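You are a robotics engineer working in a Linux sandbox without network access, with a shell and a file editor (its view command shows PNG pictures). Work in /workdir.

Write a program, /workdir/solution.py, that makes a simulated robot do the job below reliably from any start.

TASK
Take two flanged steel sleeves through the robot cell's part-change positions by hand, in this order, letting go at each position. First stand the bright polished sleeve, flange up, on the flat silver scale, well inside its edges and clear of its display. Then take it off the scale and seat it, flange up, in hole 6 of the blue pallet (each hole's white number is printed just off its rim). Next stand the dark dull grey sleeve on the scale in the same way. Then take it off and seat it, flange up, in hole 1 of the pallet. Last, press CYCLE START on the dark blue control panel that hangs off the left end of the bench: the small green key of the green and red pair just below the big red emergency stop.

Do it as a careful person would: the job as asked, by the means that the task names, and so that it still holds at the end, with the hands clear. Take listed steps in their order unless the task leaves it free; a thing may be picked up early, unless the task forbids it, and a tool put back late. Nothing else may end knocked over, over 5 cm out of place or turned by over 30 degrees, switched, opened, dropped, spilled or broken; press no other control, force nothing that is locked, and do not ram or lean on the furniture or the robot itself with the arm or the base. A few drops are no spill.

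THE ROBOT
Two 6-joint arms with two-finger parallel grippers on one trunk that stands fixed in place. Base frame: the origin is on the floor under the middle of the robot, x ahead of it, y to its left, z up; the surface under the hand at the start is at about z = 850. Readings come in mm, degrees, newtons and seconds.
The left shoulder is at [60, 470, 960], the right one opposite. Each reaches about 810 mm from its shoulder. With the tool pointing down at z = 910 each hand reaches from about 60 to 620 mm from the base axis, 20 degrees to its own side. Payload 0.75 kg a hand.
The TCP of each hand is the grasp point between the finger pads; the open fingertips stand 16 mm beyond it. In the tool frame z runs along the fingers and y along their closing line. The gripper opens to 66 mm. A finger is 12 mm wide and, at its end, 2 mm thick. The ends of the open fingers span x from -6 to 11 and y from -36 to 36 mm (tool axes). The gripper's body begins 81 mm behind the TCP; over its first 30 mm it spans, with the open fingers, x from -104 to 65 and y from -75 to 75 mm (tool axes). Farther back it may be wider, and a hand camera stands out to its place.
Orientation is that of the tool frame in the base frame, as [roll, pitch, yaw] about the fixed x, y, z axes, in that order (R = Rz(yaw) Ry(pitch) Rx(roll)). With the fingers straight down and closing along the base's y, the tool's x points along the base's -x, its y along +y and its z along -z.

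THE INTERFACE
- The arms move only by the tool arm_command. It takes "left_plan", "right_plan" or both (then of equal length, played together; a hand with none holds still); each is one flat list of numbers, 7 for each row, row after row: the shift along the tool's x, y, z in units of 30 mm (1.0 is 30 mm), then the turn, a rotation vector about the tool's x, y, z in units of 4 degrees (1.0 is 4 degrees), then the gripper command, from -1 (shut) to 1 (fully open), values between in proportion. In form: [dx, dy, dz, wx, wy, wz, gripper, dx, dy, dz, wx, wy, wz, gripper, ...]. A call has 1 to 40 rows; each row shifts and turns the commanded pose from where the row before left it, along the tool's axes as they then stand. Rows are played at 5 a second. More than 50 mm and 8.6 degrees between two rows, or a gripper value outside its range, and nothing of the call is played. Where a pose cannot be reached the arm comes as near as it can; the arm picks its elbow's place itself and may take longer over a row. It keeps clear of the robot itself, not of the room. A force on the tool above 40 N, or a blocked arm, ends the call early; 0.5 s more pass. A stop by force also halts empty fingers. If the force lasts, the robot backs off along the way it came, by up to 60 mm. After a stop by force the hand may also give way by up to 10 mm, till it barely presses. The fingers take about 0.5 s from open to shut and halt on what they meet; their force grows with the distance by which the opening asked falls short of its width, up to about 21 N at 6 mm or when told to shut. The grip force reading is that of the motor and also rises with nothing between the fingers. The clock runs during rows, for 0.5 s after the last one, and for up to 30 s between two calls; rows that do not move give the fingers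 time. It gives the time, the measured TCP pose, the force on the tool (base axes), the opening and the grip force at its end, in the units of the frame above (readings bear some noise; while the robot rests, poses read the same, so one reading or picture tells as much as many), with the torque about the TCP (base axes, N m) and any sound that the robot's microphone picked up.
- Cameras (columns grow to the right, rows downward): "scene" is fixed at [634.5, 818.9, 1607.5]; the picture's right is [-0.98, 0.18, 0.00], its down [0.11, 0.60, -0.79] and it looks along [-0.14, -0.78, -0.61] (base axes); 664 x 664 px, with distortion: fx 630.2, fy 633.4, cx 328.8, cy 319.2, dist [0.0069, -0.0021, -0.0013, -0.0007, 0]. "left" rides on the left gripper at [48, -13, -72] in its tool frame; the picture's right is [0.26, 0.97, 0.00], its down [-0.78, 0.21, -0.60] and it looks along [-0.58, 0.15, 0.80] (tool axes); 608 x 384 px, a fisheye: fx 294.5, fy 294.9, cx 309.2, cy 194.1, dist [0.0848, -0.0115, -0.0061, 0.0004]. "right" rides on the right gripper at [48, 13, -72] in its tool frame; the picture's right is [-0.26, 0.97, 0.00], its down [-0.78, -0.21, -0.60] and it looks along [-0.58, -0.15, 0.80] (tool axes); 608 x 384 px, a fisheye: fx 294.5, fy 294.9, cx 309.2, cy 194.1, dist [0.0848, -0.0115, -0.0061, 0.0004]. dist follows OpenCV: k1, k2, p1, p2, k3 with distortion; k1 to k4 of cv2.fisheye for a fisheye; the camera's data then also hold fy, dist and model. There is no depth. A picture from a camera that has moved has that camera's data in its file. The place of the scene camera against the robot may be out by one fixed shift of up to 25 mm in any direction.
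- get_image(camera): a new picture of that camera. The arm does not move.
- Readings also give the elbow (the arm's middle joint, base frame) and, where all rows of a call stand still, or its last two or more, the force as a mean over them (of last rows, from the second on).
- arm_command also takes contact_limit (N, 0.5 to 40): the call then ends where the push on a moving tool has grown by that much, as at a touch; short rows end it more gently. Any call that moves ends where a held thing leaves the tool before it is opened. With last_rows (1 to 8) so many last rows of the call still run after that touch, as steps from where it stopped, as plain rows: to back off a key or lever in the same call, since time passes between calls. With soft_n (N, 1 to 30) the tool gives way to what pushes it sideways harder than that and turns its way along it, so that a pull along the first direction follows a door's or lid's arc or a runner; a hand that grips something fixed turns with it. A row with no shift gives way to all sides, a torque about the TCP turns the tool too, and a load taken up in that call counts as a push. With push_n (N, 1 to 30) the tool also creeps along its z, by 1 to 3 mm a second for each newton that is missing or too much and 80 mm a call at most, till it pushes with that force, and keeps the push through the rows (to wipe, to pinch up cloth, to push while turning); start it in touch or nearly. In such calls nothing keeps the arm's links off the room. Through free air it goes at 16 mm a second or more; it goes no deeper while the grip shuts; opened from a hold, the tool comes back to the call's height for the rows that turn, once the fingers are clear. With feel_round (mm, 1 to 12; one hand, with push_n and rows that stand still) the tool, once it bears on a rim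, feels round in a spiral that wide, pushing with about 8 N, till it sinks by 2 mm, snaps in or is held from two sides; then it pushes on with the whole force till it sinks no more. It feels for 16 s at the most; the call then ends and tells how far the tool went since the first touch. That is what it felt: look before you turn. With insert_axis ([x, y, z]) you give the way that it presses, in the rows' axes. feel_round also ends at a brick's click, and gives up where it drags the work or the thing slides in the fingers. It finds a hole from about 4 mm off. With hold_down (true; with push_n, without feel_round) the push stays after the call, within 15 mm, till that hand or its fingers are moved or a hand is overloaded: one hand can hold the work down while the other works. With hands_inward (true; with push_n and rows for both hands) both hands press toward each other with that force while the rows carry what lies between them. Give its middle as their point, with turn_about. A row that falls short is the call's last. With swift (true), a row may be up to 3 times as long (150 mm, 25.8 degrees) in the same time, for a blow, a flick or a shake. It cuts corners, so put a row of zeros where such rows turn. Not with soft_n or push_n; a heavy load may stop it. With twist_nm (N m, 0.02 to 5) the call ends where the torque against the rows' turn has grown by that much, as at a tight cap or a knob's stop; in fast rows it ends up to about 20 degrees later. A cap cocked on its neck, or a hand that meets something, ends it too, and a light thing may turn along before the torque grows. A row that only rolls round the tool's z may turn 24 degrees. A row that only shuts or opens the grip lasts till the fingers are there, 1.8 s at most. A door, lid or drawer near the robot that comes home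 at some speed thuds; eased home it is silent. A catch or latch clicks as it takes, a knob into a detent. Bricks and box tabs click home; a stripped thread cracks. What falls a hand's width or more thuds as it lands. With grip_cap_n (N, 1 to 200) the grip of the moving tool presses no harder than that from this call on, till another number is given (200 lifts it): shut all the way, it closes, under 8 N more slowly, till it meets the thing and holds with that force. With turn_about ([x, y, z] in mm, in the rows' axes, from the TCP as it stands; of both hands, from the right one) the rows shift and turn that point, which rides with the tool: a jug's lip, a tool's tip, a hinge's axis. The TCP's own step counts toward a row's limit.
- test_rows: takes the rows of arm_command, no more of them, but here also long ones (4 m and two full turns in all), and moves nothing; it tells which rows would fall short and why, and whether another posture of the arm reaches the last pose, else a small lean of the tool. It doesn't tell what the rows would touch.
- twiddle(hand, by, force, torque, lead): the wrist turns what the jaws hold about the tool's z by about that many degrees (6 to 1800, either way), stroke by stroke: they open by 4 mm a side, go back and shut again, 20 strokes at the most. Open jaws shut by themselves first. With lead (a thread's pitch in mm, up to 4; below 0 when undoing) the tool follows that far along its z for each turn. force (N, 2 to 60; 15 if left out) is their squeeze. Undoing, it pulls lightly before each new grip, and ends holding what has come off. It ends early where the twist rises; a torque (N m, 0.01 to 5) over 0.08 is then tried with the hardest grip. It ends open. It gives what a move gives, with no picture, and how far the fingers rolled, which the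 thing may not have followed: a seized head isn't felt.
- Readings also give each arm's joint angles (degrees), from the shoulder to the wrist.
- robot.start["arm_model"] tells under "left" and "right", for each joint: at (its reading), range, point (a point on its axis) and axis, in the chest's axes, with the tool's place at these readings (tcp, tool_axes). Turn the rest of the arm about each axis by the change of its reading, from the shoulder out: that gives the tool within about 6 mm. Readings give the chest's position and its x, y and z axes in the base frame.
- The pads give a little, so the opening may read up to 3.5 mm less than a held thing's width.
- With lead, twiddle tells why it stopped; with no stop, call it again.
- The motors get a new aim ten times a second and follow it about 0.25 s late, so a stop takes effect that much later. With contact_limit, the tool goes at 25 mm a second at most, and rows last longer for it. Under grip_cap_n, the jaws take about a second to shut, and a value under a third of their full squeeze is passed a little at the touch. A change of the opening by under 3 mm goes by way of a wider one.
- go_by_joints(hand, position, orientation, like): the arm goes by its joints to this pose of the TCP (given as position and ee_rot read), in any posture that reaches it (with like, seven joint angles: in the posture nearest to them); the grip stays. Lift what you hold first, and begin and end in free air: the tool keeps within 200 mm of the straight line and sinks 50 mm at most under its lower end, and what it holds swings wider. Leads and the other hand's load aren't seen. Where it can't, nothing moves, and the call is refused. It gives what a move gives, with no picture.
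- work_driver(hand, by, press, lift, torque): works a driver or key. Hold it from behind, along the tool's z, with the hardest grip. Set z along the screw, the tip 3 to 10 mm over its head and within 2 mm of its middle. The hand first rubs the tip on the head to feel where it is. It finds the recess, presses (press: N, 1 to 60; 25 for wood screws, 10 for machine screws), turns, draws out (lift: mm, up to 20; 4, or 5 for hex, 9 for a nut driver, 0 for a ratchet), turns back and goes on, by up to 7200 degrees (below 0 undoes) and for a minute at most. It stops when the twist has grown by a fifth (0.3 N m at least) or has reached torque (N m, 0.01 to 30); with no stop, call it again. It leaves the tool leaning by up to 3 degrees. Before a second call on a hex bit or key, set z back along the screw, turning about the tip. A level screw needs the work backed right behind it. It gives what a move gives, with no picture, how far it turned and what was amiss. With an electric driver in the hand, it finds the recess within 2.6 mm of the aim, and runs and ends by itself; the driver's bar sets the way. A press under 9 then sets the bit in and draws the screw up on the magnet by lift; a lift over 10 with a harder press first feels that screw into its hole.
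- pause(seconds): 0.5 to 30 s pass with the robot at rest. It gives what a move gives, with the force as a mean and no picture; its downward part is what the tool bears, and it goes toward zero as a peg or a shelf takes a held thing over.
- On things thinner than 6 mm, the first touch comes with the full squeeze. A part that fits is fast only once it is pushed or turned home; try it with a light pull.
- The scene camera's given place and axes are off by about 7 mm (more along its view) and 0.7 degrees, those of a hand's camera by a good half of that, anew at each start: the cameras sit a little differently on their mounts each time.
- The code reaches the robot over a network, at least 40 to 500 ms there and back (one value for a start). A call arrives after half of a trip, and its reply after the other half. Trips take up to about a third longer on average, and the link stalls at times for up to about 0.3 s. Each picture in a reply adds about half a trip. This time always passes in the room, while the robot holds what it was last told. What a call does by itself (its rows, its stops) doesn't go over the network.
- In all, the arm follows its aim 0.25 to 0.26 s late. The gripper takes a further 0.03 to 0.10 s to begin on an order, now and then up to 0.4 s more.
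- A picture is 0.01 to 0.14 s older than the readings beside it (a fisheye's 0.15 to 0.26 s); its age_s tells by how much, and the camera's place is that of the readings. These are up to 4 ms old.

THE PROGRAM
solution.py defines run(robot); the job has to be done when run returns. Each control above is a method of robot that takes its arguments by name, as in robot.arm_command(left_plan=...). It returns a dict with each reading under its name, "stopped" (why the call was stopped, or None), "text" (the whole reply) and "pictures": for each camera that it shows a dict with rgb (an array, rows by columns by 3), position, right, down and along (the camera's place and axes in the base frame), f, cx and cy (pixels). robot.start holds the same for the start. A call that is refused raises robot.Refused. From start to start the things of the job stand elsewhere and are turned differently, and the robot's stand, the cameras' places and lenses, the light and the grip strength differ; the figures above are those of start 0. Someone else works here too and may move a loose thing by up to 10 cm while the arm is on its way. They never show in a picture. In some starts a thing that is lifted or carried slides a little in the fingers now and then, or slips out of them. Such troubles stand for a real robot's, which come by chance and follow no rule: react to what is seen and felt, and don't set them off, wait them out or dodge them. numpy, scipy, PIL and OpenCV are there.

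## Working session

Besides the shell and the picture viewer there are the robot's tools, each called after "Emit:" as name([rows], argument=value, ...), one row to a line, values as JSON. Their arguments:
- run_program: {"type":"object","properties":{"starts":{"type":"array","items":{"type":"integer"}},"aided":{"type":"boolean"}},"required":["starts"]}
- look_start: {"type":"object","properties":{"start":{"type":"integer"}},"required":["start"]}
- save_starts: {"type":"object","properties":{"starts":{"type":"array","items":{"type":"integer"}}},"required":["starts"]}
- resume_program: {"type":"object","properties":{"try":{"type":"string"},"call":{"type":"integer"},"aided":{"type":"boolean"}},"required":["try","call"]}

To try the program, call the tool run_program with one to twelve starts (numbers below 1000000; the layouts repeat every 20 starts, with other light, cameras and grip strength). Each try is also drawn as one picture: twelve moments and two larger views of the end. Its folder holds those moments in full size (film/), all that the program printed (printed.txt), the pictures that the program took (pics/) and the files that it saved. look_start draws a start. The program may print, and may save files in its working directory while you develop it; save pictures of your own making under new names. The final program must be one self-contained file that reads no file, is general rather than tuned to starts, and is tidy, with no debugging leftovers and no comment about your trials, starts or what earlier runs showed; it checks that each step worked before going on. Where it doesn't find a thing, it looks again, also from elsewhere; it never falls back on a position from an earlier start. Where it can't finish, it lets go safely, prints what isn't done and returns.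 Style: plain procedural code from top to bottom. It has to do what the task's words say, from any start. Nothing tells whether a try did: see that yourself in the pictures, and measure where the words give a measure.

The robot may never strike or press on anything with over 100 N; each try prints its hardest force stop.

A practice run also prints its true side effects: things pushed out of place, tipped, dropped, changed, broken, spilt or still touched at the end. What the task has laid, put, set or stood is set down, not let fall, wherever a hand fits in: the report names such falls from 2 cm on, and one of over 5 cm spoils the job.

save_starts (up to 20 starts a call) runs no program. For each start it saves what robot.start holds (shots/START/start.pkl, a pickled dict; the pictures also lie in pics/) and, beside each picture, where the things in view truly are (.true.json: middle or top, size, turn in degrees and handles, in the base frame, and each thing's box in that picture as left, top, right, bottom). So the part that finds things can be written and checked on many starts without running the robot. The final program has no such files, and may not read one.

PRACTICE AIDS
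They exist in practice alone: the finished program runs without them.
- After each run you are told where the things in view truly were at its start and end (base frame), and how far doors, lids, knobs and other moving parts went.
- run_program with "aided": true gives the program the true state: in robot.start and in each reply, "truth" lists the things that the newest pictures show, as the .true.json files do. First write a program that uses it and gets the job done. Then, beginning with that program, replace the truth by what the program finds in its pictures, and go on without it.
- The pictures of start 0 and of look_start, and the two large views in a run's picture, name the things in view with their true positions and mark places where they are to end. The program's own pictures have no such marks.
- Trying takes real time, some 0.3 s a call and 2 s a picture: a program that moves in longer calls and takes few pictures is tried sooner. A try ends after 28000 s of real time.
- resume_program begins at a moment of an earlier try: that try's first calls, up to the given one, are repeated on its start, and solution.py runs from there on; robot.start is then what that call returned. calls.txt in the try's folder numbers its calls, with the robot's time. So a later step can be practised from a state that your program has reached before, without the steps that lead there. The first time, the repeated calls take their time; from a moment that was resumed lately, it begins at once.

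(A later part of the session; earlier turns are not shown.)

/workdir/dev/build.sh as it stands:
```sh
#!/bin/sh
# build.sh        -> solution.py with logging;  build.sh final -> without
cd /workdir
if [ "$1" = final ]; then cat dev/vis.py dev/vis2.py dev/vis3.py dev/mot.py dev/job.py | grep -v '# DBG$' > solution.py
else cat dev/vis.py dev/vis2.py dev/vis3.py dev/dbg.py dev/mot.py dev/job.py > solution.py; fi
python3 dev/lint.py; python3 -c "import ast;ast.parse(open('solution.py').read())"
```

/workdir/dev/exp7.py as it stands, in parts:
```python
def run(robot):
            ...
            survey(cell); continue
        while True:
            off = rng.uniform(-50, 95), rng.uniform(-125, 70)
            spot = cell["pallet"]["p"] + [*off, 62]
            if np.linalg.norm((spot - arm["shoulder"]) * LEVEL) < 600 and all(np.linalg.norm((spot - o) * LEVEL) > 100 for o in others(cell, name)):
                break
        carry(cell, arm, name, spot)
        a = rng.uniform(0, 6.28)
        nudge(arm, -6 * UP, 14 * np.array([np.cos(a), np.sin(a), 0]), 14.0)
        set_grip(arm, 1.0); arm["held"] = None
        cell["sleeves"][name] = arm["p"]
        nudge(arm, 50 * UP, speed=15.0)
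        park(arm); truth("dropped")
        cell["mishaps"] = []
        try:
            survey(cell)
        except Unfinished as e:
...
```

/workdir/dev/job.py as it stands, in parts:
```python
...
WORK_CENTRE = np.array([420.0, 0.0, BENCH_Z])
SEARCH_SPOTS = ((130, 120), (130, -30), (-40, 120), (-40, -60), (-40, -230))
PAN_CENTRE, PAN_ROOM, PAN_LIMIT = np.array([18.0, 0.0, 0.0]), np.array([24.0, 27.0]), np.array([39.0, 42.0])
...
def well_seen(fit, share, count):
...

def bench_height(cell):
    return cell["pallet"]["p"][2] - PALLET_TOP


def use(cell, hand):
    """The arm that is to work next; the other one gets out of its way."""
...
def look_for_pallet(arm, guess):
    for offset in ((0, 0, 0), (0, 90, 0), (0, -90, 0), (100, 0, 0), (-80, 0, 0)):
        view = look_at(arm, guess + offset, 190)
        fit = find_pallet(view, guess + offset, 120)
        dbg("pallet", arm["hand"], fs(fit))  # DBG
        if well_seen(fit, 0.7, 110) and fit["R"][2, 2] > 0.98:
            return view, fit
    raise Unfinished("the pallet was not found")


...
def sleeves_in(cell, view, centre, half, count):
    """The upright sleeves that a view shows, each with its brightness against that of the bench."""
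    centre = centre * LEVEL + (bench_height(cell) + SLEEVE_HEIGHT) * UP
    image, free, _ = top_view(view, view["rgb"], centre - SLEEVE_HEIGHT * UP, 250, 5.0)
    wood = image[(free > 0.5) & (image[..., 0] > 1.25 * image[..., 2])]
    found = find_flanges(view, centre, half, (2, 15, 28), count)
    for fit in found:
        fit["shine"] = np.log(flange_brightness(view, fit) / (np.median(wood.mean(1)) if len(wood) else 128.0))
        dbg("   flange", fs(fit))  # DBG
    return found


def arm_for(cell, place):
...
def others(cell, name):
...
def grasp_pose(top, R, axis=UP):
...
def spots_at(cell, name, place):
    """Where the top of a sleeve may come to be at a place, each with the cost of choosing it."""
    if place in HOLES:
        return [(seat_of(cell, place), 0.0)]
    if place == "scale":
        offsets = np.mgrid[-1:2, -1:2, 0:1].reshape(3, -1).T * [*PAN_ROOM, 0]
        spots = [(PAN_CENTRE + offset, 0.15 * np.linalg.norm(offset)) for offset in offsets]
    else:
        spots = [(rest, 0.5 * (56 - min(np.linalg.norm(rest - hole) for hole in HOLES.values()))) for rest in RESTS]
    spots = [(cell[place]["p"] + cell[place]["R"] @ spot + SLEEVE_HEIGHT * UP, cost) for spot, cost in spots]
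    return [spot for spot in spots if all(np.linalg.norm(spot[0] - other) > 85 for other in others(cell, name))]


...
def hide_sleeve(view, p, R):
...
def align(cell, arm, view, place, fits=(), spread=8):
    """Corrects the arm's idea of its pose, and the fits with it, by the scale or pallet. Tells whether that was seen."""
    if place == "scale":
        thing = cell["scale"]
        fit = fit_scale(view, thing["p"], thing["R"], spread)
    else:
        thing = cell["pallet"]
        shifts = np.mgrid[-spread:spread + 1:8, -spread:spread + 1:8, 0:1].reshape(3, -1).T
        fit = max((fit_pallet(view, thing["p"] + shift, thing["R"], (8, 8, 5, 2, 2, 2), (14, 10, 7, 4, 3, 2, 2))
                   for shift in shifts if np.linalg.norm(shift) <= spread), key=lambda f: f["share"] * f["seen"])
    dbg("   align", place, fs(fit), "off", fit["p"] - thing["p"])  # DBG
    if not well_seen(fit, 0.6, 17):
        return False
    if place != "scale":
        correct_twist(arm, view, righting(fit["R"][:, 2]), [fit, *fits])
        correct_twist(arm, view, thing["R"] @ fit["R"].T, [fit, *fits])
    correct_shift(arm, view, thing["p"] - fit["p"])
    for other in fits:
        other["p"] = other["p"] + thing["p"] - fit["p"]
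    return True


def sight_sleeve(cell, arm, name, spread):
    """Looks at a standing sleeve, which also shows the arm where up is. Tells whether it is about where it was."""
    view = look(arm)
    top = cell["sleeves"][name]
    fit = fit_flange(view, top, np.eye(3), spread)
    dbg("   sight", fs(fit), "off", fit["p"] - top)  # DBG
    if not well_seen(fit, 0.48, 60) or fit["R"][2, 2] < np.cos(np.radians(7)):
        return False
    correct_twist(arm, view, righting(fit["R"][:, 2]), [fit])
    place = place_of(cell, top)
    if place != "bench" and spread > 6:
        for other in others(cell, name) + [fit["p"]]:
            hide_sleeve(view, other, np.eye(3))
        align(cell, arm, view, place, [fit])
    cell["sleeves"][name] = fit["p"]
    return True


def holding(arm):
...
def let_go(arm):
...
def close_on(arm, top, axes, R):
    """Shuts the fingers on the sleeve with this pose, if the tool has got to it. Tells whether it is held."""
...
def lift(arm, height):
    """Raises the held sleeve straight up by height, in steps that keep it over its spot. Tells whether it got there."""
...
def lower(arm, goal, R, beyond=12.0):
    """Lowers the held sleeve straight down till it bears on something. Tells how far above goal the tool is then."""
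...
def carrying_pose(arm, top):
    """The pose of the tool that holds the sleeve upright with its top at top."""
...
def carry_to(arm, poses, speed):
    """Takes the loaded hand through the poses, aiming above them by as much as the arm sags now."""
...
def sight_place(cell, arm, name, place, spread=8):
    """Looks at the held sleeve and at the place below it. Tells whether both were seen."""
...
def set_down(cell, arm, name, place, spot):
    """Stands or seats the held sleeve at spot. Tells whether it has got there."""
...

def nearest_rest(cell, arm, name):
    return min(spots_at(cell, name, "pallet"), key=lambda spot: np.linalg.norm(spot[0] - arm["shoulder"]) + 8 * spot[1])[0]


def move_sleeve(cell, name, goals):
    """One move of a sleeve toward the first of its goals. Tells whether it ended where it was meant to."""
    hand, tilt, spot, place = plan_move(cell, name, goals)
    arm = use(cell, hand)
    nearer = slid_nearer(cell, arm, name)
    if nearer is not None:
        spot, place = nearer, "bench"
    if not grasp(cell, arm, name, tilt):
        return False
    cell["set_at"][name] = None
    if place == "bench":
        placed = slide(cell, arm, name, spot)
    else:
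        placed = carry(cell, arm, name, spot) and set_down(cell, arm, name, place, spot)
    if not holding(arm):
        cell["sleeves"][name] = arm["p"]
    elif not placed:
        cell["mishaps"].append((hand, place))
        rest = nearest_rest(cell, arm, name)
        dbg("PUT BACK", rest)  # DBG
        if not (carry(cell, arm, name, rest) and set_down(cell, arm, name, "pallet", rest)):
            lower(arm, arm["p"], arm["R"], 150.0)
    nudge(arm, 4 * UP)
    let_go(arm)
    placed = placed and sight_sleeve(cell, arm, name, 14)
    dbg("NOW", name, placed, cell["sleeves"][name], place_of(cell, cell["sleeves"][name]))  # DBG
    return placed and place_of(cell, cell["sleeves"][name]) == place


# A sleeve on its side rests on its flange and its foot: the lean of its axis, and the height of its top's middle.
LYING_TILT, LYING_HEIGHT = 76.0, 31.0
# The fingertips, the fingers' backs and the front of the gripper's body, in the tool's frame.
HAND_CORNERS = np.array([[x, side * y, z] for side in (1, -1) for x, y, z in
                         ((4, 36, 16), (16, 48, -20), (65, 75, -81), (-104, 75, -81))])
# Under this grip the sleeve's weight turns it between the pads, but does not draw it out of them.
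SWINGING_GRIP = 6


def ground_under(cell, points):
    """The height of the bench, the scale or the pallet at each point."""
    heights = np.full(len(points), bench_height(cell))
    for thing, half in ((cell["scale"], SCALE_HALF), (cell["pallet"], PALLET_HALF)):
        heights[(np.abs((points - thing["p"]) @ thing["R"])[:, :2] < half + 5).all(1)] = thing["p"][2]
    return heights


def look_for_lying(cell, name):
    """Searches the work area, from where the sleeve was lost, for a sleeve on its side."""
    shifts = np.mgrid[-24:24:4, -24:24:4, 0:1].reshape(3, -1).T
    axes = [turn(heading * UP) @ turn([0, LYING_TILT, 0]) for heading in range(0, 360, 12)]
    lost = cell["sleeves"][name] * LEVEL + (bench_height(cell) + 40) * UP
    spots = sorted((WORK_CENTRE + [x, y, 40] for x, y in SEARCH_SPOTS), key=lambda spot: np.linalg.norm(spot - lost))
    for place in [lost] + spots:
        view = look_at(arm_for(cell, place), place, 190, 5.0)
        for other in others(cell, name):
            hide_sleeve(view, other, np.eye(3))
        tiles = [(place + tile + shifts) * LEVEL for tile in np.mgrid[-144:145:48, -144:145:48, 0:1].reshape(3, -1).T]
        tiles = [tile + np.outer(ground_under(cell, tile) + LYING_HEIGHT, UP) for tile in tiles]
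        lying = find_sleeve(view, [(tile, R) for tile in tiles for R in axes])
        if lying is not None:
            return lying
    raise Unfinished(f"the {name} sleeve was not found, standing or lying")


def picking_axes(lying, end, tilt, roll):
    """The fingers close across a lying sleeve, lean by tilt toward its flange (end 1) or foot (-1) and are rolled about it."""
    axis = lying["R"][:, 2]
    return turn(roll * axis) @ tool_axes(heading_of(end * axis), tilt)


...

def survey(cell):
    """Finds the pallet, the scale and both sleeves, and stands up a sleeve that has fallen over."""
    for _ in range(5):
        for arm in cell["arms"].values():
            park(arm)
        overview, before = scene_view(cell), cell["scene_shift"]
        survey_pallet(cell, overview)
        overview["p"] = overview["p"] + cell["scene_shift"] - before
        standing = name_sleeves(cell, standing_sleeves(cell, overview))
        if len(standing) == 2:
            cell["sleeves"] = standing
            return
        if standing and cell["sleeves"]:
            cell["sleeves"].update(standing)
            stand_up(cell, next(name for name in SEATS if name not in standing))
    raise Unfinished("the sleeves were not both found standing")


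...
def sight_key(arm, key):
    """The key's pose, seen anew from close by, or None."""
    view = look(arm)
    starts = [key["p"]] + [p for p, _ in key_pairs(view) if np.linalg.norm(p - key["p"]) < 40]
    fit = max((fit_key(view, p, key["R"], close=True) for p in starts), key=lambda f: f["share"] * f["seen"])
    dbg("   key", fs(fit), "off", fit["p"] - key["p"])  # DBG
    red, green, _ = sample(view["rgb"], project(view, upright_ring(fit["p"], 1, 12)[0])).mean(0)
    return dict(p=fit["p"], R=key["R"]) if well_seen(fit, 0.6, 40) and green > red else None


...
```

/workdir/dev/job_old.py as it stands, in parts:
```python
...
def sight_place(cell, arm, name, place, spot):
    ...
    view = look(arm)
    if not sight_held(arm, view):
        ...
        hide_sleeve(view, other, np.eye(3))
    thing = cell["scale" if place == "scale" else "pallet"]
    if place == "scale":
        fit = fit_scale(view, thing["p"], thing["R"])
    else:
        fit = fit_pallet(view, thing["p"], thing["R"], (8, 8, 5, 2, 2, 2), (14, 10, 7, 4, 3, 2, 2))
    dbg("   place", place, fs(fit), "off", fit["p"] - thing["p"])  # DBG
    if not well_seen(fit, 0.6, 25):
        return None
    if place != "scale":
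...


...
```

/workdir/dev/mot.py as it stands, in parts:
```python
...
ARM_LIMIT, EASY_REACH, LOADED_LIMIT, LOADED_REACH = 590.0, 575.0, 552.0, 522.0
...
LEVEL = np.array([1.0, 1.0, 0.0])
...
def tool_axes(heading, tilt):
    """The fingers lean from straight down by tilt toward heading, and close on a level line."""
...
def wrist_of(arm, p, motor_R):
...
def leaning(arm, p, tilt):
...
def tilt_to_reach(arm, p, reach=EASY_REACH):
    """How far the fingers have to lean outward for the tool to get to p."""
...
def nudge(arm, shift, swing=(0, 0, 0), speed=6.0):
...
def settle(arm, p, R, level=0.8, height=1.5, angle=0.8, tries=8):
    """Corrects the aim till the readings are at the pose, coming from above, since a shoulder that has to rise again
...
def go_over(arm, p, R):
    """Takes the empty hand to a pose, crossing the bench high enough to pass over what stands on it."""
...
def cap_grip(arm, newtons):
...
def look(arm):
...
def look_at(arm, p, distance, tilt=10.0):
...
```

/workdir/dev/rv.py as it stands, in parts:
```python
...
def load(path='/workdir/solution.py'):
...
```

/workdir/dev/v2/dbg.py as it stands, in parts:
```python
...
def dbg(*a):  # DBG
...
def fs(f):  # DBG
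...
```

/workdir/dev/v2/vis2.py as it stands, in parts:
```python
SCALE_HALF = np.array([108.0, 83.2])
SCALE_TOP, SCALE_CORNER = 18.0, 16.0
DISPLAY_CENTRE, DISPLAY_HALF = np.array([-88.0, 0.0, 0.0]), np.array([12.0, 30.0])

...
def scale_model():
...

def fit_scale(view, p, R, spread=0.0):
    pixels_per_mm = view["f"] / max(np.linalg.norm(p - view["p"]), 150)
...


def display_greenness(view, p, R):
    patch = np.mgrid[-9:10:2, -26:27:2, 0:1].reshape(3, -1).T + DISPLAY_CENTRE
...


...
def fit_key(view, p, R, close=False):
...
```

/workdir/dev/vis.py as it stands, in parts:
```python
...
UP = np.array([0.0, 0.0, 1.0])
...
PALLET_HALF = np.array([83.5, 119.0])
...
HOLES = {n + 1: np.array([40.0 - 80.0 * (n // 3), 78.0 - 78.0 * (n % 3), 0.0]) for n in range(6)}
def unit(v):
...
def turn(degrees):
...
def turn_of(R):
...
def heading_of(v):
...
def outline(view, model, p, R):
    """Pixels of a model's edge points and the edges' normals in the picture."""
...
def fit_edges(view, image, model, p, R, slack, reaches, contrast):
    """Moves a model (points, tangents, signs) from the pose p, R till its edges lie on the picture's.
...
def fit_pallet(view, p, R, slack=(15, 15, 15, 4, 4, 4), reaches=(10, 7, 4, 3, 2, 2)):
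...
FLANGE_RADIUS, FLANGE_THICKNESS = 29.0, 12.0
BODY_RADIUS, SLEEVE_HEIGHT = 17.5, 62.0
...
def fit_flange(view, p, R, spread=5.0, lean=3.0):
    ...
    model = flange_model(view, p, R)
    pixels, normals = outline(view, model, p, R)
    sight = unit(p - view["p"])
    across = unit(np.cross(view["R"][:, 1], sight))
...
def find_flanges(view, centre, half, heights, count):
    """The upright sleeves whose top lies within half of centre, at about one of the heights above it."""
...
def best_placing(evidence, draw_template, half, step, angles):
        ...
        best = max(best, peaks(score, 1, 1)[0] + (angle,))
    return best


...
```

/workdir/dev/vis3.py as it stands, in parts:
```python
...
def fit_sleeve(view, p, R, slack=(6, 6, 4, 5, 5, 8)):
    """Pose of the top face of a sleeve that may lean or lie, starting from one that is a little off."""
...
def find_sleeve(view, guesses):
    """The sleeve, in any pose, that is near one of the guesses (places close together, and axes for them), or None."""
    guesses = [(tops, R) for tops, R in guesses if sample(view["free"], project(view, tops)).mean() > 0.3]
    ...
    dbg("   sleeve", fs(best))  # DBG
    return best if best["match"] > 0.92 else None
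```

```bash
cd /workdir && python3 - <<'EOF'
import re
s=open('dev/job.py').read()

s=s.replace('''        if well_seen(fit, 0.7, 110) and fit["R"][2, 2] > 0.98:''','''        if well_seen(fit, 0.56, 110) and fit["R"][2, 2] > 0.98:''')
s=s.replace('''    found = find_flanges(view, centre, half, (2, 15, 28), count)
''','''    found = [fit for fit in find_flanges(view, centre, half, (2, 15, 28), count) if upright(fit)]
''')
s=s.replace('''def bench_height(cell):''','''def upright(fit):
    return fit["R"][2, 2] > np.cos(np.radians(7))


def bench_height(cell):''')
s=s.replace('''    if not well_seen(fit, 0.48, 60) or fit["R"][2, 2] < np.cos(np.radians(7)):''','''    if not (well_seen(fit, 0.48, 60) and upright(fit)):''')

old=s[s.index('    if place == "scale":\n        thing = cell["scale"]'):s.index('    dbg("   align"')]
new='''    thing = cell["scale" if place == "scale" else "pallet"]
    starts = thing["p"] + level_grid(spread, 8)
    if place == "scale":
        fits_found = [fit_scale(view, start, thing["R"]) for start in starts]
    else:
        fits_found = [fit_pallet(view, start, thing["R"], (8, 8, 5, 2, 2, 2), (14, 10, 7, 4, 3, 2, 2)) for start in starts]
    fit = clearest(fits_found)
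'''
s=s.replace(old,new.replace('fits_found','tries'))
s=s.replace('''def upright(fit):''','''def clearest(fits):
    return max(fits, key=lambda fit: fit["share"] * fit["seen"])


def level_grid(half, step):
    return np.mgrid[-half:half + 1:step, -half:half + 1:step, 0:1].reshape(3, -1).T


def upright(fit):''')
s=s.replace('''offsets = np.mgrid[-1:2, -1:2, 0:1].reshape(3, -1).T * [*PAN_ROOM, 0]''','''offsets = level_grid(1, 1) * [*PAN_ROOM, 0]''')
s=s.replace('''fit = max((fit_key(view, p, key["R"], close=True) for p in starts), key=lambda f: f["share"] * f["seen"])''','''fit = clearest(fit_key(view, p, key["R"], close=True) for p in starts)''')
s=s.replace('''def nearest_rest(cell, arm, name):
    return min(spots_at(cell, name, "pallet"), key=''','''def nearest_spot(cell, arm, name, place):
    return min(spots_at(cell, name, place), key=''')
s=s.replace('''        rest = nearest_rest(cell, arm, name)
        dbg("PUT BACK"''','''        rest = nearest_spot(cell, arm, name, "pallet")
        dbg("PUT BACK"''')

a=s.index('# A sleeve on its side rests'); b=s.index('def survey(cell):')
s=s[:a]+'''# A sleeve on its side rests on its flange and its foot: the lean of its axis, and the height of its top's middle.
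LYING_TILT, LYING_HEIGHT = 76.0, 31.0
# The same for a sleeve that leans with its foot in a hole.
LEANING = ((16.0, 53.0), (28.0, 44.0), (39.0, 35.0), (50.0, 31.0), (61.0, 31.0))
# The fingertips, the fingers' backs and the front of the gripper's body, in the tool's frame.
HAND_CORNERS = np.array([[x, side * y, z] for side in (1, -1) for x, y, z in
                         ((4, 36, 16), (16, 48, -20), (65, 75, -81), (-104, 75, -81))])
# Under this grip the sleeve's weight turns it between the pads, but does not draw it out of them.
SWINGING_GRIP = 6


def ground_under(cell, points):
    """The height of the bench, the scale or the pallet at each point."""
    heights = np.full(len(points), bench_height(cell))
    for thing, half in ((cell["scale"], SCALE_HALF), (cell["pallet"], PALLET_HALF)):
        heights[(np.abs((points - thing["p"]) @ thing["R"])[:, :2] < half + 5).all(1)] = thing["p"][2]
    return heights


def fallen_poses(cell, place):
    """How a fallen sleeve may lie round a place or lean in a hole: groups of tops, each with its axes."""
    headings = [turn(heading * UP) for heading in range(0, 360, 12)]
    poses = []
    for tile in level_grid(144, 48):
        tops = (place + tile + level_grid(22, 4)) * LEVEL
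        tops[:, 2] = ground_under(cell, tops) + LYING_HEIGHT
        poses += [(tops, R @ turn([0, LYING_TILT, 0])) for R in headings]
    for hole in HOLES.values():
        feet = cell["pallet"]["p"] + cell["pallet"]["R"] @ hole + level_grid(12, 4)
        for tilt, height in LEANING:
            top = np.array([SLEEVE_HEIGHT * np.sin(np.radians(tilt)), 0, height])
            poses += [(feet + R @ top, R @ turn([0, tilt, 0])) for R in headings]
    return poses


def look_for_fallen(cell, name):
    """Searches the work area, from where the sleeve was lost, and yields what looks like a fallen sleeve."""
    lost = cell["sleeves"][name] * LEVEL + (bench_height(cell) + 40) * UP
    spots = sorted((WORK_CENTRE + [x, y, 40] for x, y in SEARCH_SPOTS), key=lambda spot: np.linalg.norm(spot - lost))
    for place in [lost] + spots:
        view = look_at(arm_for(cell, place), place, 190, 5.0)
        for other in others(cell, name):
            hide_sleeve(view, other, np.eye(3))
        fallen = find_sleeve(view, fallen_poses(cell, place))
        if fallen is not None and fallen["match"] > 0.92:
            yield fallen


def picking_axes(fallen, end, tilt, roll):
    """The fingers close across a fallen sleeve, lean by tilt toward its flange (end 1) or foot (-1) and are rolled about it."""
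    axis = fallen["R"][:, 2]
    return turn(roll * axis) @ tool_axes(heading_of(end * axis), tilt)


def picking_cost(cell, arm, name, fallen, posture):
    R = picking_axes(fallen, *posture)
    p = grasp_pose(fallen["p"], R, fallen["R"][:, 2])
    corners = HAND_CORNERS @ R.T + p
    gaps = [corners[:, 2] - ground_under(cell, corners)]
    for other in others(cell, name):
        gaps.append(np.maximum(np.linalg.norm((corners - other) * LEVEL, axis=1) - FLANGE_RADIUS, corners[:, 2] - other[2]))
    reach = np.linalg.norm(wrist_of(arm, p + 50 * UP, R))
    swing = np.linalg.norm(turn_of(R @ leaning(arm, p, 0).T))
    if reach > ARM_LIMIT or swing > 115:
        return np.inf
    cost = 0.2 * swing + 0.3 * posture[1] + 0.5 * abs(posture[2]) + 4 * max(6 - np.min(gaps), 0)
    return cost + max(reach - LOADED_REACH, 0) + 30 * cell["mishaps"].count((arm["hand"], "fallen"))


def grasp_fallen(arm, fallen, posture):
    """Takes hold of a fallen sleeve by its flange. Tells whether it is held."""
    R = picking_axes(fallen, *posture)
    go_over(arm, grasp_pose(fallen["p"], R, fallen["R"][:, 2]) + R @ [25, 0, -100], R)
    for spread, offset in ((28, [12, 0, -52]), (8, [0, 0, -32]), (4, [0, 0, 0])):
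        guesses = [(fallen["p"] + level_grid(spread, 4) + rise * spread * UP, turn(swing * spread * UP) @ fallen["R"])
                   for rise in (-0.4, 0, 0.4) for swing in (-0.3, 0, 0.3)]
        seen = find_sleeve(look(arm), guesses)
        if well_seen(seen, 0.45, 60):
            fallen = seen
        elif spread > 4:
            return False
        R = picking_axes(fallen, *posture)
        settle(arm, grasp_pose(fallen["p"], R, fallen["R"][:, 2]) + R @ offset, R, 1.0 + spread / 10, 1.5 + spread / 5)
    return close_on(arm, fallen["p"], fallen["R"], R)


def hang(arm):
    """The angle from the fingers to the held sleeve's body, counted the way the fingers lean."""
    return np.degrees(np.arctan2(arm["held"][1][0, 2], -arm["held"][1][2, 2]))


def sight_hanging(arm):
    """Updates the pose of the held sleeve after it has turned between the pads. Tells whether it was seen."""
    view = look(arm)
    middle = view["tool_p"] + view["tool_R"] @ (arm["held"][0] - FLANGE_THICKNESS / 2 * arm["held"][1][:, 2])
    turned = [view["tool_R"] @ turn([0, 180 + angle, 0]) for angle in range(-60, 101, 5)]
    fit = clearest(fit_sleeve(view, middle + FLANGE_THICKNESS / 2 * axes[:, 2] - sunk * UP, axes, (4,) * 6)
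                   for axes in turned for sunk in (0, 4, 8))
    arm["held"] = view["tool_R"].T @ (fit["p"] - view["tool_p"]), view["tool_R"].T @ fit["R"]
    dbg("EVENT swung", hang(arm), fs(fit), arm["held"][0], arm["held"][1][:, 2] * 100); dbg_truth(arm)  # DBG
    return well_seen(fit, 0.3, 50)


def swing_down(arm, p):
    """Takes the held sleeve to p and lets it swing in a loosened grip, till leaning the fingers can make it upright."""
    least = max(10.0, tilt_to_reach(arm, p, LOADED_LIMIT))
    carry_to(arm, [(0.5 * (arm["p"] + p) * LEVEL + p[2] * UP, arm["R"])], 12.0)
    for _ in range(4):
        dbg("EVENT hang", hang(arm), "least", least)  # DBG
        if least < -hang(arm) < 50:
            return True
        if not carry_to(arm, [(p, leaning(arm, p, least if hang(arm) < -45 else least + 35))], 10.0):
            return False
        dbg_truth(arm)  # DBG
        for newtons in (14, 9, SWINGING_GRIP, 200):
            cap_grip(arm, newtons)
        if not (holding(arm) and sight_hanging(arm)):
            return False
    return False


def stand_up(cell, name):
    """Picks up a sleeve that has fallen over and stands it on the pallet or, with the right hand, on the scale."""
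    postures = [(end, tilt, roll) for end in (1, -1) for tilt in range(0, 51, 5) for roll in range(-24, 25, 6)]
    for fallen in look_for_fallen(cell, name):
        cost, hand, posture = min((picking_cost(cell, arm, name, fallen, posture), hand, posture)
                                  for hand, arm in cell["arms"].items() for posture in postures)
        dbg("EVENT fallen", hand, posture, cost, fallen["p"], heading_of(fallen["R"][:, 2]))  # DBG
        if np.isfinite(cost):
            arm = use(cell, hand)
            cell["mishaps"].append((hand, "fallen"))
            if grasp_fallen(arm, fallen, posture):
                break
    else:
        return
    place = "pallet" if hand == "left" else "scale"
    spot, stood = nearest_spot(cell, arm, name, place), False
    if lift(arm, 50) and swing_down(arm, spot + 40 * UP) and carry_to(arm, [carrying_pose(arm, spot + 40 * UP)], 10.0):
        sight_place(cell, arm, name, place, 32)
        settle(arm, *carrying_pose(arm, spot + 25 * UP), 3.0, 6.0)
        stood = set_down(cell, arm, name, place, spot)
    if not stood:
        lower(arm, arm["p"], arm["R"], 150.0)
        cell["sleeves"][name] = arm["p"]
    dbg("EVENT stood", stood)  # DBG
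    nudge(arm, 4 * UP)
    let_go(arm)


'''+s[b:]
open('dev/job.py','w').write(s)

v=open('dev/vis2.py').read()
v=v.replace('''DISPLAY_CENTRE, DISPLAY_HALF = np.array([-88.0, 0.0, 0.0]), np.array([12.0, 30.0])''','''DISPLAY_CENTRE = np.array([-88.0, 0.0, 0.0])''')
old=v[v.index('def fit_scale('):v.index('def display_greenness')]
v=v.replace(old,'''def fit_scale(view, p, R):
    pixels_per_mm = view["f"] / max(np.linalg.norm(p - view["p"]), 150)
    reaches = [max(2.0, mm * pixels_per_mm) for mm in (7, 5, 3, 2, 1)]
    return fit_edges(view, view["rgb"], scale_model(), p, R, (15, 15, 3, 1.5, 1.5, 4), reaches, 6)


''')
open('dev/vis2.py','w').write(v)
v=open('dev/vis3.py').read()
v=v.replace('''    return best if best["match"] > 0.92 else None''','''    return best''')
v=v.replace('''"""The sleeve, in any pose, that is near one of the guesses (places close together, and axes for them), or None."""''','''"""What is most like a sleeve near the guesses (places close together, and axes for them), or None if none is in view."""''')
open('dev/vis3.py','w').write(v)
v=open('dev/vis.py').read()
v=v.replace('''    pixels, normals = outline(view, model, p, R)
    sight = unit(p - view["p"])''','''    normals = outline(view, model, p, R)[1]
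    sight = unit(p - view["p"])''')
open('dev/vis.py','w').write(v)
d=open('dev/dbg.py').read()
d+='''def dbg_truth(arm):  # DBG
    if "truth" in arm["robot"].start:  # DBG
        t = [(t["name"][0], t["centre"], t["tilt"]) for t in arm["robot"].get_image(camera="scene")["truth"] if "sleeve" in t["name"]]  # DBG
        dbg("EVENT  true", t, "tool tilt", np.degrees(np.arccos(-arm["R"][2, 2])), "open", arm["opening"])  # DBG
'''
open('dev/dbg.py','w').write(d)
EOF
sh dev/build.sh; python3 - <<'EOF'
import sys; sys.path.insert(0,'/workdir/dev')
from rv import *
g=load()
# sign check of hang(): upright sleeve held with fingers leaning 30
R=g['tool_axes'](20,30); arm=dict(held=(np.zeros(3),R.T@np.eye(3))); print(g['hang'](arm))
for a in (-60,0,30,100): print(a, g['hang'](dict(held=(0,g['turn']([0,180+a,0])))))
EOF
```

```text
-29.999999999999996
-60 60.00000000000002
0 7.016709298534876e-15
30 -30.00000000000001
100 -99.99999999999997
```

```bash
cd /workdir && python3 - <<'EOF'
s=open('dev/job.py').read()
s=s.replace('''def hang(arm):
    """The angle from the fingers to the held sleeve's body, counted the way the fingers lean."""
    return np.degrees(np.arctan2(arm["held"][1][0, 2], -arm["held"][1][2, 2]))''','''def erecting_tilt(arm):
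    """How far the fingers have to lean for the held sleeve to be upright."""
    return np.degrees(np.arctan2(-arm["held"][1][0, 2], -arm["held"][1][2, 2]))''')
s=s.replace('dbg("EVENT swung", hang(arm)','dbg("EVENT swung", erecting_tilt(arm)')
old=s[s.index('    least = max(10.0, tilt_to_reach(arm, p, LOADED_LIMIT))'):s.index('        dbg_truth(arm)  # DBG\n        for newtons')]
s=s.replace(old,'''    least = tilt_to_reach(arm, p, LOADED_LIMIT)
    carry_to(arm, [(0.5 * (arm["p"] + p) * LEVEL + p[2] * UP, arm["R"])], 12.0)
    for _ in range(4):
        dbg("EVENT hang", erecting_tilt(arm), "least", least)  # DBG
        if least - 3 < erecting_tilt(arm) < 55:
            return True
        tilt = max(least, 10.0) if erecting_tilt(arm) > 50 else least + 40
        if not carry_to(arm, [(p, leaning(arm, p, tilt))], 10.0):
            return False
''')
open('dev/job.py','w').write(s)
e=open('dev/exp7.py').read()
e=e.replace('14 * np.array','24 * np.array').replace("range(4)","range(5)")
open('dev/exp7.py','w').write(e)
EOF
sh dev/build.sh; cat dev/exp7.py >> solution.py; cat > dev/ev.sh <<'EOF'
#!/bin/sh
for d in "$@"; do echo "== $d"; grep -n "EVENT\|   sleeve \|STOPPED" $d/log.txt | sed 's/  */ /g; s/\[ /[/g; s/ \]/]/g; s/\.0,/,/g; s/\.0\]/]/g; s/EVENT //; s/stopped in row//' | cut -c1-135; done
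EOF
```

```text
(no output)
```

Emit:
run_program(starts=[93,96,99,104], aided=true)

```text
start 93: the program ran to its end; ended at 553 s after 250 calls; force stops 0; side effects: none; picture: runs/022_start93/film.png
truly, at the start (base frame, mm): polished sleeve middle [451.0, 168.0, 881.0], turned -34.0 degrees; bench scale pan top [368.0, -149.0, 868.0], turned -90.0 degrees; pallet nest 6 top [300.0, 3.0, 858.0], turned -90.0 degrees; dull sleeve middle [504.0, 81.0, 881.0], turned -107.0 degrees; pallet nest 1 top [380.0, 159.0, 858.0], turned -90.0 degrees; cycle start key middle [780.0, 374.0, 1118.0], slid to -0.0 (shut 0.0, open 2.0); path clear button middle [540.0, -488.0, 916.0], slid to -0.0 (shut 0.0, open 4.0); path selector middle [555.0, -435.0, 919.0], turned to 40.0 degrees (shut 0.0, open 120.0); fixture key middle [487.0, -240.0, 941.0], turned -90.0 degrees; touch pad five middle [535.0, -340.0, 911.0], slid to -0.0 (shut 0.0, open 5.0); fixture key ring middle [471.0, -240.0, 930.0], turned to 0.0 degrees (shut 0.0, open 360.0); fixture key switch middle [501.0, -240.0, 941.0], turned to -0.0 degrees (shut 0.0, open 90.0); plain spare fixture key middle [471.0, -240.0, 909.0], turned to 0.0 degrees (shut 0.0, open 80.0); bench scale tare button middle [264.0, -204.0, 869.0], slid to -0.0 (shut 0.0, open 2.0); parts pallet middle [340.0, 81.0, 865.0], turned -90.0 degrees; touch pad six middle [655.0, -360.0, 991.0], slid to -0.0 (shut 0.0, open 5.0)
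truly, at the end (base frame, mm): polished sleeve middle [408.0, 104.0, 911.0], turned -24.0 degrees; bench scale pan top [368.0, -149.0, 868.0], turned -90.0 degrees; pallet nest 6 top [300.0, 3.0, 858.0], turned -90.0 degrees; dull sleeve middle [530.0, 7.0, 881.0], turned -111.0 degrees; pallet nest 1 top [380.0, 159.0, 858.0], turned -90.0 degrees; cycle start key middle [780.0, 374.0, 1118.0], slid to -0.0 (shut 0.0, open 2.0); path clear button middle [540.0, -488.0, 916.0], slid to -0.0 (shut 0.0, open 4.0); path selector middle [555.0, -435.0, 919.0], turned to 40.0 degrees (shut 0.0, open 120.0); fixture key middle [487.0, -240.0, 941.0], turned -90.0 degrees; plain spare fixture key middle [471.0, -240.0, 909.0], turned to 0.0 degrees (shut 0.0, open 80.0); bench scale tare button middle [264.0, -204.0, 869.0], slid to -0.0 (shut 0.0, open 2.0); touch pad six middle [655.0, -360.0, 991.0], slid to -0.0 (shut 0.0, open 5.0); touch pad three middle [585.0, -240.0, 961.0], slid to -0.0 (shut 0.0, open 5.0); bench scale middle [350.0, -149.0, 859.0], turned -90.0 degrees
truly, parts that move: cycle start key slides from 0 (shut) to 2 (open) mm: -0 at the start, -0 to -0 on the way, -0 at the end; path clear button slides from 0 (shut) to 4 (open) mm: -0 at the start, -0 to -0 on the way, -0 at the end; path selector turns from 0 (shut) to 120 (open) degrees: 40 at the start, 40 to 40 on the way, 40 at the end; touch pad five slides from 0 (shut) to 5 (open) mm: -0 at the start, -0 to -0 on the way, -0 at the end; fixture key ring turns from 0 (shut) to 360 (open) degrees: 0 at the start, 0 to 0 on the way, 0 at the end; fixture key switch turns from 0 (shut) to 90 (open) degrees: -0 at the start, -0 to -0 on the way, -0 at the end; plain spare fixture key turns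 from 0 (shut) to 80 (open) degrees: 0 at the start, 0 to 0 on the way, 0 at the end; bench scale tare button slides from 0 (shut) to 2 (open) mm: -0 at the start, -0 to -0 on the way, -0 at the end
dropped [('p', [324.0, 62.0, 911.0], 0), ('d', [504.0, 81.0, 881.0], 0)]
after [('p', [324.0, 62.0, 911.0], 0), ('d', [504.0, 81.0, 881.0], 0)]
dropped [('p', [460.0, -9.0, 881.0], 0), ('d', [530.0, 7.0, 881.0], 0)]
after [('p', [460.0, -9.0, 881.0], 0), ('d', [530.0, 7.0, 881.0], 0)]
dropped [('p', [332.0, 113.0, 911.0], 0), ('d', [530.0, 7.0, 881.0], 0)]
after [('p', [332.0, 113.0, 911.0], 0), ('d', [530.0, 7.0, 881.0], 0)]
dropped [('p', [408.0, 104.0, 911.0], 0), ('d', [530.0, 7.0, 881.0], 0)]
after [('p', [408.0, 104.0, 911.0], 0), ('d', [530.0, 7.0, 881.0], 0)]

start 96: the program ran to its end; ended at 996 s after 462 calls; force stops 0; side effects: done is still touched; picture: runs/022_start96/film.png
truly, at the start (base frame, mm): polished sleeve middle [380.0, 170.0, 889.0], turned -90.0 degrees; bench scale pan top [368.0, -138.0, 868.0], turned -90.0 degrees; pallet nest 6 top [300.0, 14.0, 858.0], turned -90.0 degrees; dull sleeve middle [495.0, 40.0, 881.0], turned -155.0 degrees; pallet nest 1 top [380.0, 170.0, 858.0], turned -90.0 degrees; cycle start key middle [780.0, 374.0, 1118.0], slid to -0.0 (shut 0.0, open 2.0); path clear button middle [540.0, -488.0, 916.0], slid to -0.0 (shut 0.0, open 4.0); path selector middle [555.0, -435.0, 919.0], turned to 40.0 degrees (shut 0.0, open 120.0); fixture key middle [487.0, -240.0, 941.0], turned -90.0 degrees; touch pad five middle [535.0, -340.0, 911.0], slid to -0.0 (shut 0.0, open 5.0); fixture key ring middle [471.0, -240.0, 930.0], turned to 0.0 degrees (shut 0.0, open 360.0); fixture key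 switch middle [501.0, -240.0, 941.0], turned to -0.0 degrees (shut 0.0, open 90.0); plain spare fixture key middle [471.0, -240.0, 909.0], turned to 0.0 degrees (shut 0.0, open 80.0); bench scale tare button middle [264.0, -193.0, 869.0], slid to -0.0 (shut 0.0, open 2.0); touch pad six middle [655.0, -360.0, 991.0], slid to -0.0 (shut 0.0, open 5.0); touch pad three middle [585.0, -240.0, 961.0], slid to -0.0 (shut 0.0, open 5.0)
truly, at the end (base frame, mm): polished sleeve middle [177.0, -254.0, 851.0], turned 119.0 degrees; bench scale pan top [368.0, -138.0, 868.0], turned -90.0 degrees; pallet nest 6 top [300.0, 14.0, 858.0], turned -90.0 degrees; dull sleeve middle [495.0, 40.0, 881.0], turned -155.0 degrees; pallet nest 1 top [380.0, 170.0, 858.0], turned -90.0 degrees; cycle start key middle [780.0, 374.0, 1118.0], slid to -0.0 (shut 0.0, open 2.0); path clear button middle [540.0, -488.0, 916.0], slid to -0.0 (shut 0.0, open 4.0); path selector middle [555.0, -435.0, 919.0], turned to 40.0 degrees (shut 0.0, open 120.0); fixture key middle [487.0, -240.0, 941.0], turned -90.0 degrees; touch pad five middle [535.0, -340.0, 911.0], slid to -0.0 (shut 0.0, open 5.0); fixture key switch middle [501.0, -240.0, 941.0], turned to -0.0 degrees (shut 0.0, open 90.0); plain spare fixture key middle [471.0, -240.0, 909.0], turned to 0.0 degrees (shut 0.0, open 80.0); bench scale tare button middle [264.0, -193.0, 869.0], slid to -0.0 (shut 0.0, open 2.0); touch pad six middle [655.0, -360.0, 991.0], slid to -0.0 (shut 0.0, open 5.0); touch pad three middle [585.0, -240.0, 961.0], slid to -0.0 (shut 0.0, open 5.0); bench scale middle [350.0, -138.0, 859.0], turned -90.0 degrees
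truly, parts that move: cycle start key slides from 0 (shut) to 2 (open) mm: -0 at the start, -0 to -0 on the way, -0 at the end; path clear button slides from 0 (shut) to 4 (open) mm: -0 at the start, -0 to -0 on the way, -0 at the end; path selector turns from 0 (shut) to 120 (open) degrees: 40 at the start, 40 to 40 on the way, 40 at the end; touch pad five slides from 0 (shut) to 5 (open) mm: -0 at the start, -0 to -0 on the way, -0 at the end; fixture key ring turns from 0 (shut) to 360 (open) degrees: 0 at the start, 0 to 0 on the way, 0 at the end; fixture key switch turns from 0 (shut) to 90 (open) degrees: -0 at the start, -0 to -0 on the way, -0 at the end; plain spare fixture key turns from 0 (shut) to 80 (open) degrees: 0 at the start, 0 to 0 on the way, 0 at the end; bench scale tare button slides from 0 (shut) to 2 (open) mm: -0 at the start, -0 to -0 on the way, -0 at the end
dropped [('p', [387.0, 117.0, 900.0], 68), ('d', [495.0, 40.0, 881.0], 0)]
the sleeves were not both found standing
failed [('p', [177.0, -254.0, 851.0], 63), ('d', [495.0, 40.0, 881.0], 0)]

start 99: the program ran to its end; ended at 2140 s after 753 calls; force stops 0; side effects: none; picture: runs/022_start99/film.png
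truly, at the start (base frame, mm): polished sleeve middle [368.0, 168.0, 889.0], turned -90.0 degrees; bench scale pan top [356.0, -140.0, 868.0], turned -90.0 degrees; pallet nest 6 top [288.0, 12.0, 858.0], turned -90.0 degrees; dull sleeve middle [480.0, 133.0, 881.0], turned 3.0 degrees; pallet nest 1 top [368.0, 168.0, 858.0], turned -90.0 degrees; cycle start key middle [830.0, 424.0, 1118.0], slid to -0.0 (shut 0.0, open 2.0); path clear button middle [590.0, -438.0, 916.0], slid to -0.0 (shut 0.0, open 4.0); path selector middle [605.0, -385.0, 919.0], turned to 40.0 degrees (shut 0.0, open 120.0); bench scale tare button middle [252.0, -195.0, 869.0], slid to -0.0 (shut 0.0, open 2.0); parts pallet middle [328.0, 90.0, 865.0], turned -90.0 degrees; touch pad five middle [585.0, -290.0, 911.0], slid to -0.0 (shut 0.0, open 5.0); fixture key middle [537.0, -190.0, 941.0], turned -90.0 degrees; fixture key switch middle [551.0, -190.0, 941.0], turned to -0.0 degrees (shut 0.0, open 90.0); plain spare fixture key middle [521.0, -190.0, 909.0], turned to 0.0 degrees (shut 0.0, open 80.0); bench scale middle [338.0, -140.0, 859.0], turned -90.0 degrees
truly, at the end (base frame, mm): polished sleeve middle [306.0, -1.0, 911.0], turned -110.0 degrees; bench scale pan top [356.0, -140.0, 868.0], turned -90.0 degrees; pallet nest 6 top [288.0, 12.0, 858.0], turned -90.0 degrees; dull sleeve middle [274.0, 166.0, 896.0], turned 90.0 degrees; pallet nest 1 top [368.0, 168.0, 858.0], turned -90.0 degrees; cycle start key middle [830.0, 424.0, 1118.0], slid to -0.0 (shut 0.0, open 2.0); path clear button middle [590.0, -438.0, 916.0], slid to -0.0 (shut 0.0, open 4.0); path selector middle [605.0, -385.0, 919.0], turned to 40.0 degrees (shut 0.0, open 120.0); bench scale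 tare button middle [252.0, -195.0, 869.0], slid to -0.0 (shut 0.0, open 2.0); touch pad five middle [585.0, -290.0, 911.0], slid to -0.0 (shut 0.0, open 5.0); fixture key middle [537.0, -190.0, 941.0], turned -90.0 degrees; fixture key switch middle [551.0, -190.0, 941.0], turned to -0.0 degrees (shut 0.0, open 90.0); bench scale middle [338.0, -140.0, 859.0], turned -90.0 degrees
truly, parts that move: cycle start key slides from 0 (shut) to 2 (open) mm: -0 at the start, -0 to -0 on the way, -0 at the end; path clear button slides from 0 (shut) to 4 (open) mm: -0 at the start, -0 to -0 on the way, -0 at the end; path selector turns from 0 (shut) to 120 (open) degrees: 40 at the start, 40 to 40 on the way, 40 at the end; bench scale tare button slides from 0 (shut) to 2 (open) mm: -0 at the start, -0 to -0 on the way, -0 at the end; touch pad five slides from 0 (shut) to 5 (open) mm: -0 at the start, -0 to -0 on the way, -0 at the end; fixture key switch turns from 0 (shut) to 90 (open) degrees: -0 at the start, -0 to -0 on the way, -0 at the end; plain spare fixture key turns from 0 (shut) to 80 (open) degrees: 0 at the start, 0 to 0 on the way, 0 at the end; touch pad one slides from 0 (shut) to 5 (open) mm: -0 at the start, -0 to -0 on the way, -0 at the end
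dropped [('p', [328.0, 17.0, 911.0], 0), ('d', [480.0, 133.0, 881.0], 0)]
after [('p', [328.0, 17.0, 911.0], 0), ('d', [480.0, 133.0, 881.0], 0)]
dropped [('p', [328.0, 17.0, 911.0], 0), ('d', [456.0, 169.0, 874.0], 76)]
after [('p', [326.0, 13.0, 911.0], 0), ('d', [329.0, 130.0, 911.0], 0)]
dropped [('p', [306.0, -1.0, 911.0], 0), ('d', [329.0, 130.0, 911.0], 0)]
after [('p', [306.0, -1.0, 911.0], 0), ('d', [329.0, 130.0, 911.0], 0)]
dropped [('p', [306.0, -1.0, 911.0], 0), ('d', [274.0, 166.0, 896.0], 60)]
the sleeves were not both found standing
failed [('p', [306.0, -1.0, 911.0], 0), ('d', [274.0, 166.0, 896.0], 60)]

start 104: the program ran to its end; ended at 1135 s after 489 calls; force stops 18, the hardest at 52 N; side effects: none; picture: runs/022_start104/film.png
truly, at the start (base frame, mm): polished sleeve middle [412.0, 131.0, 881.0], turned -147.0 degrees; bench scale pan top [368.0, -262.0, 868.0], turned -90.0 degrees; pallet nest 6 top [300.0, -110.0, 858.0], turned -90.0 degrees; dull sleeve middle [491.0, 14.0, 881.0], turned -54.0 degrees; pallet nest 1 top [380.0, 46.0, 858.0], turned -90.0 degrees; cycle start key middle [780.0, 374.0, 1118.0], slid to -0.0 (shut 0.0, open 2.0); bench scale tare button middle [264.0, -317.0, 869.0], slid to -0.0 (shut 0.0, open 2.0); path clear button middle [540.0, -488.0, 916.0], slid to -0.0 (shut 0.0, open 4.0); path selector middle [555.0, -435.0, 919.0], turned to 40.0 degrees (shut 0.0, open 120.0); fixture key middle [487.0, -240.0, 941.0], turned -90.0 degrees; touch pad five middle [535.0, -340.0, 911.0], slid to -0.0 (shut 0.0, open 5.0); bench scale middle [350.0, -262.0, 859.0], turned -90.0 degrees; plain spare fixture key middle [471.0, -240.0, 909.0], turned to 0.0 degrees (shut 0.0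, open 80.0); touch pad six middle [655.0, -360.0, 991.0], slid to -0.0 (shut 0.0, open 5.0); touch pad three middle [585.0, -240.0, 961.0], slid to -0.0 (shut 0.0, open 5.0)
truly, at the end (base frame, mm): polished sleeve middle [486.0, -284.0, 888.0], turned -120.0 degrees; bench scale pan top [368.0, -262.0, 868.0], turned -90.0 degrees; pallet nest 6 top [300.0, -110.0, 858.0], turned -90.0 degrees; dull sleeve middle [491.0, 14.0, 881.0], turned -54.0 degrees; pallet nest 1 top [380.0, 46.0, 858.0], turned -90.0 degrees; cycle start key middle [780.0, 374.0, 1118.0], slid to -0.0 (shut 0.0, open 2.0); bench scale tare button middle [264.0, -317.0, 869.0], slid to -0.0 (shut 0.0, open 2.0); path clear button middle [540.0, -488.0, 916.0], slid to -0.0 (shut 0.0, open 4.0); path selector middle [555.0, -435.0, 919.0], turned to 40.0 degrees (shut 0.0, open 120.0); fixture key middle [487.0, -240.0, 941.0], turned -90.0 degrees; bench scale middle [350.0, -262.0, 859.0], turned -90.0 degrees; touch pad five middle [535.0, -340.0, 911.0], slid to -0.0 (shut 0.0, open 5.0); plain spare fixture key middle [471.0, -240.0, 909.0], turned to 0.0 degrees (shut 0.0, open 80.0); touch pad six middle [655.0, -360.0, 991.0], slid to -0.0 (shut 0.0, open 5.0); touch pad three middle [585.0, -240.0, 961.0], slid to -0.0 (shut 0.0, open 5.0); control emergency stop middle [745.0, 371.0, 1192.0], slid to 0.0 (shut 0.0, open 6.0)
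truly, parts that move: cycle start key slides from 0 (shut) to 2 (open) mm: -0 at the start, -0 to -0 on the way, -0 at the end; bench scale tare button slides from 0 (shut) to 2 (open) mm: -0 at the start, -0 to -0 on the way, -0 at the end; path clear button slides from 0 (shut) to 4 (open) mm: -0 at the start, -0 to -0 on the way, -0 at the end; path selector turns from 0 (shut) to 120 (open) degrees: 40 at the start, 40 to 40 on the way, 40 at the end; touch pad five slides from 0 (shut) to 5 (open) mm: -0 at the start, -0 to -0 on the way, -0 at the end; plain spare fixture key turns from 0 (shut) to 80 (open) degrees: 0 at the start, 0 to 0 on the way, 0 at the end; touch pad six slides from 0 (shut) to 5 (open) mm: -0 at the start, -0 to -0 on the way, -0 at the end; touch pad three slides from 0 (shut) to 5 (open) mm: -0 at the start, -0 to -0 on the way, -0 at the end
dropped [('p', [331.0, -65.0, 904.0], 76), ('d', [491.0, 14.0, 881.0], 0)]
the sleeves were not both found standing
failed [('p', [486.0, -284.0, 888.0], 72), ('d', [491.0, 14.0, 881.0], 0)]
```

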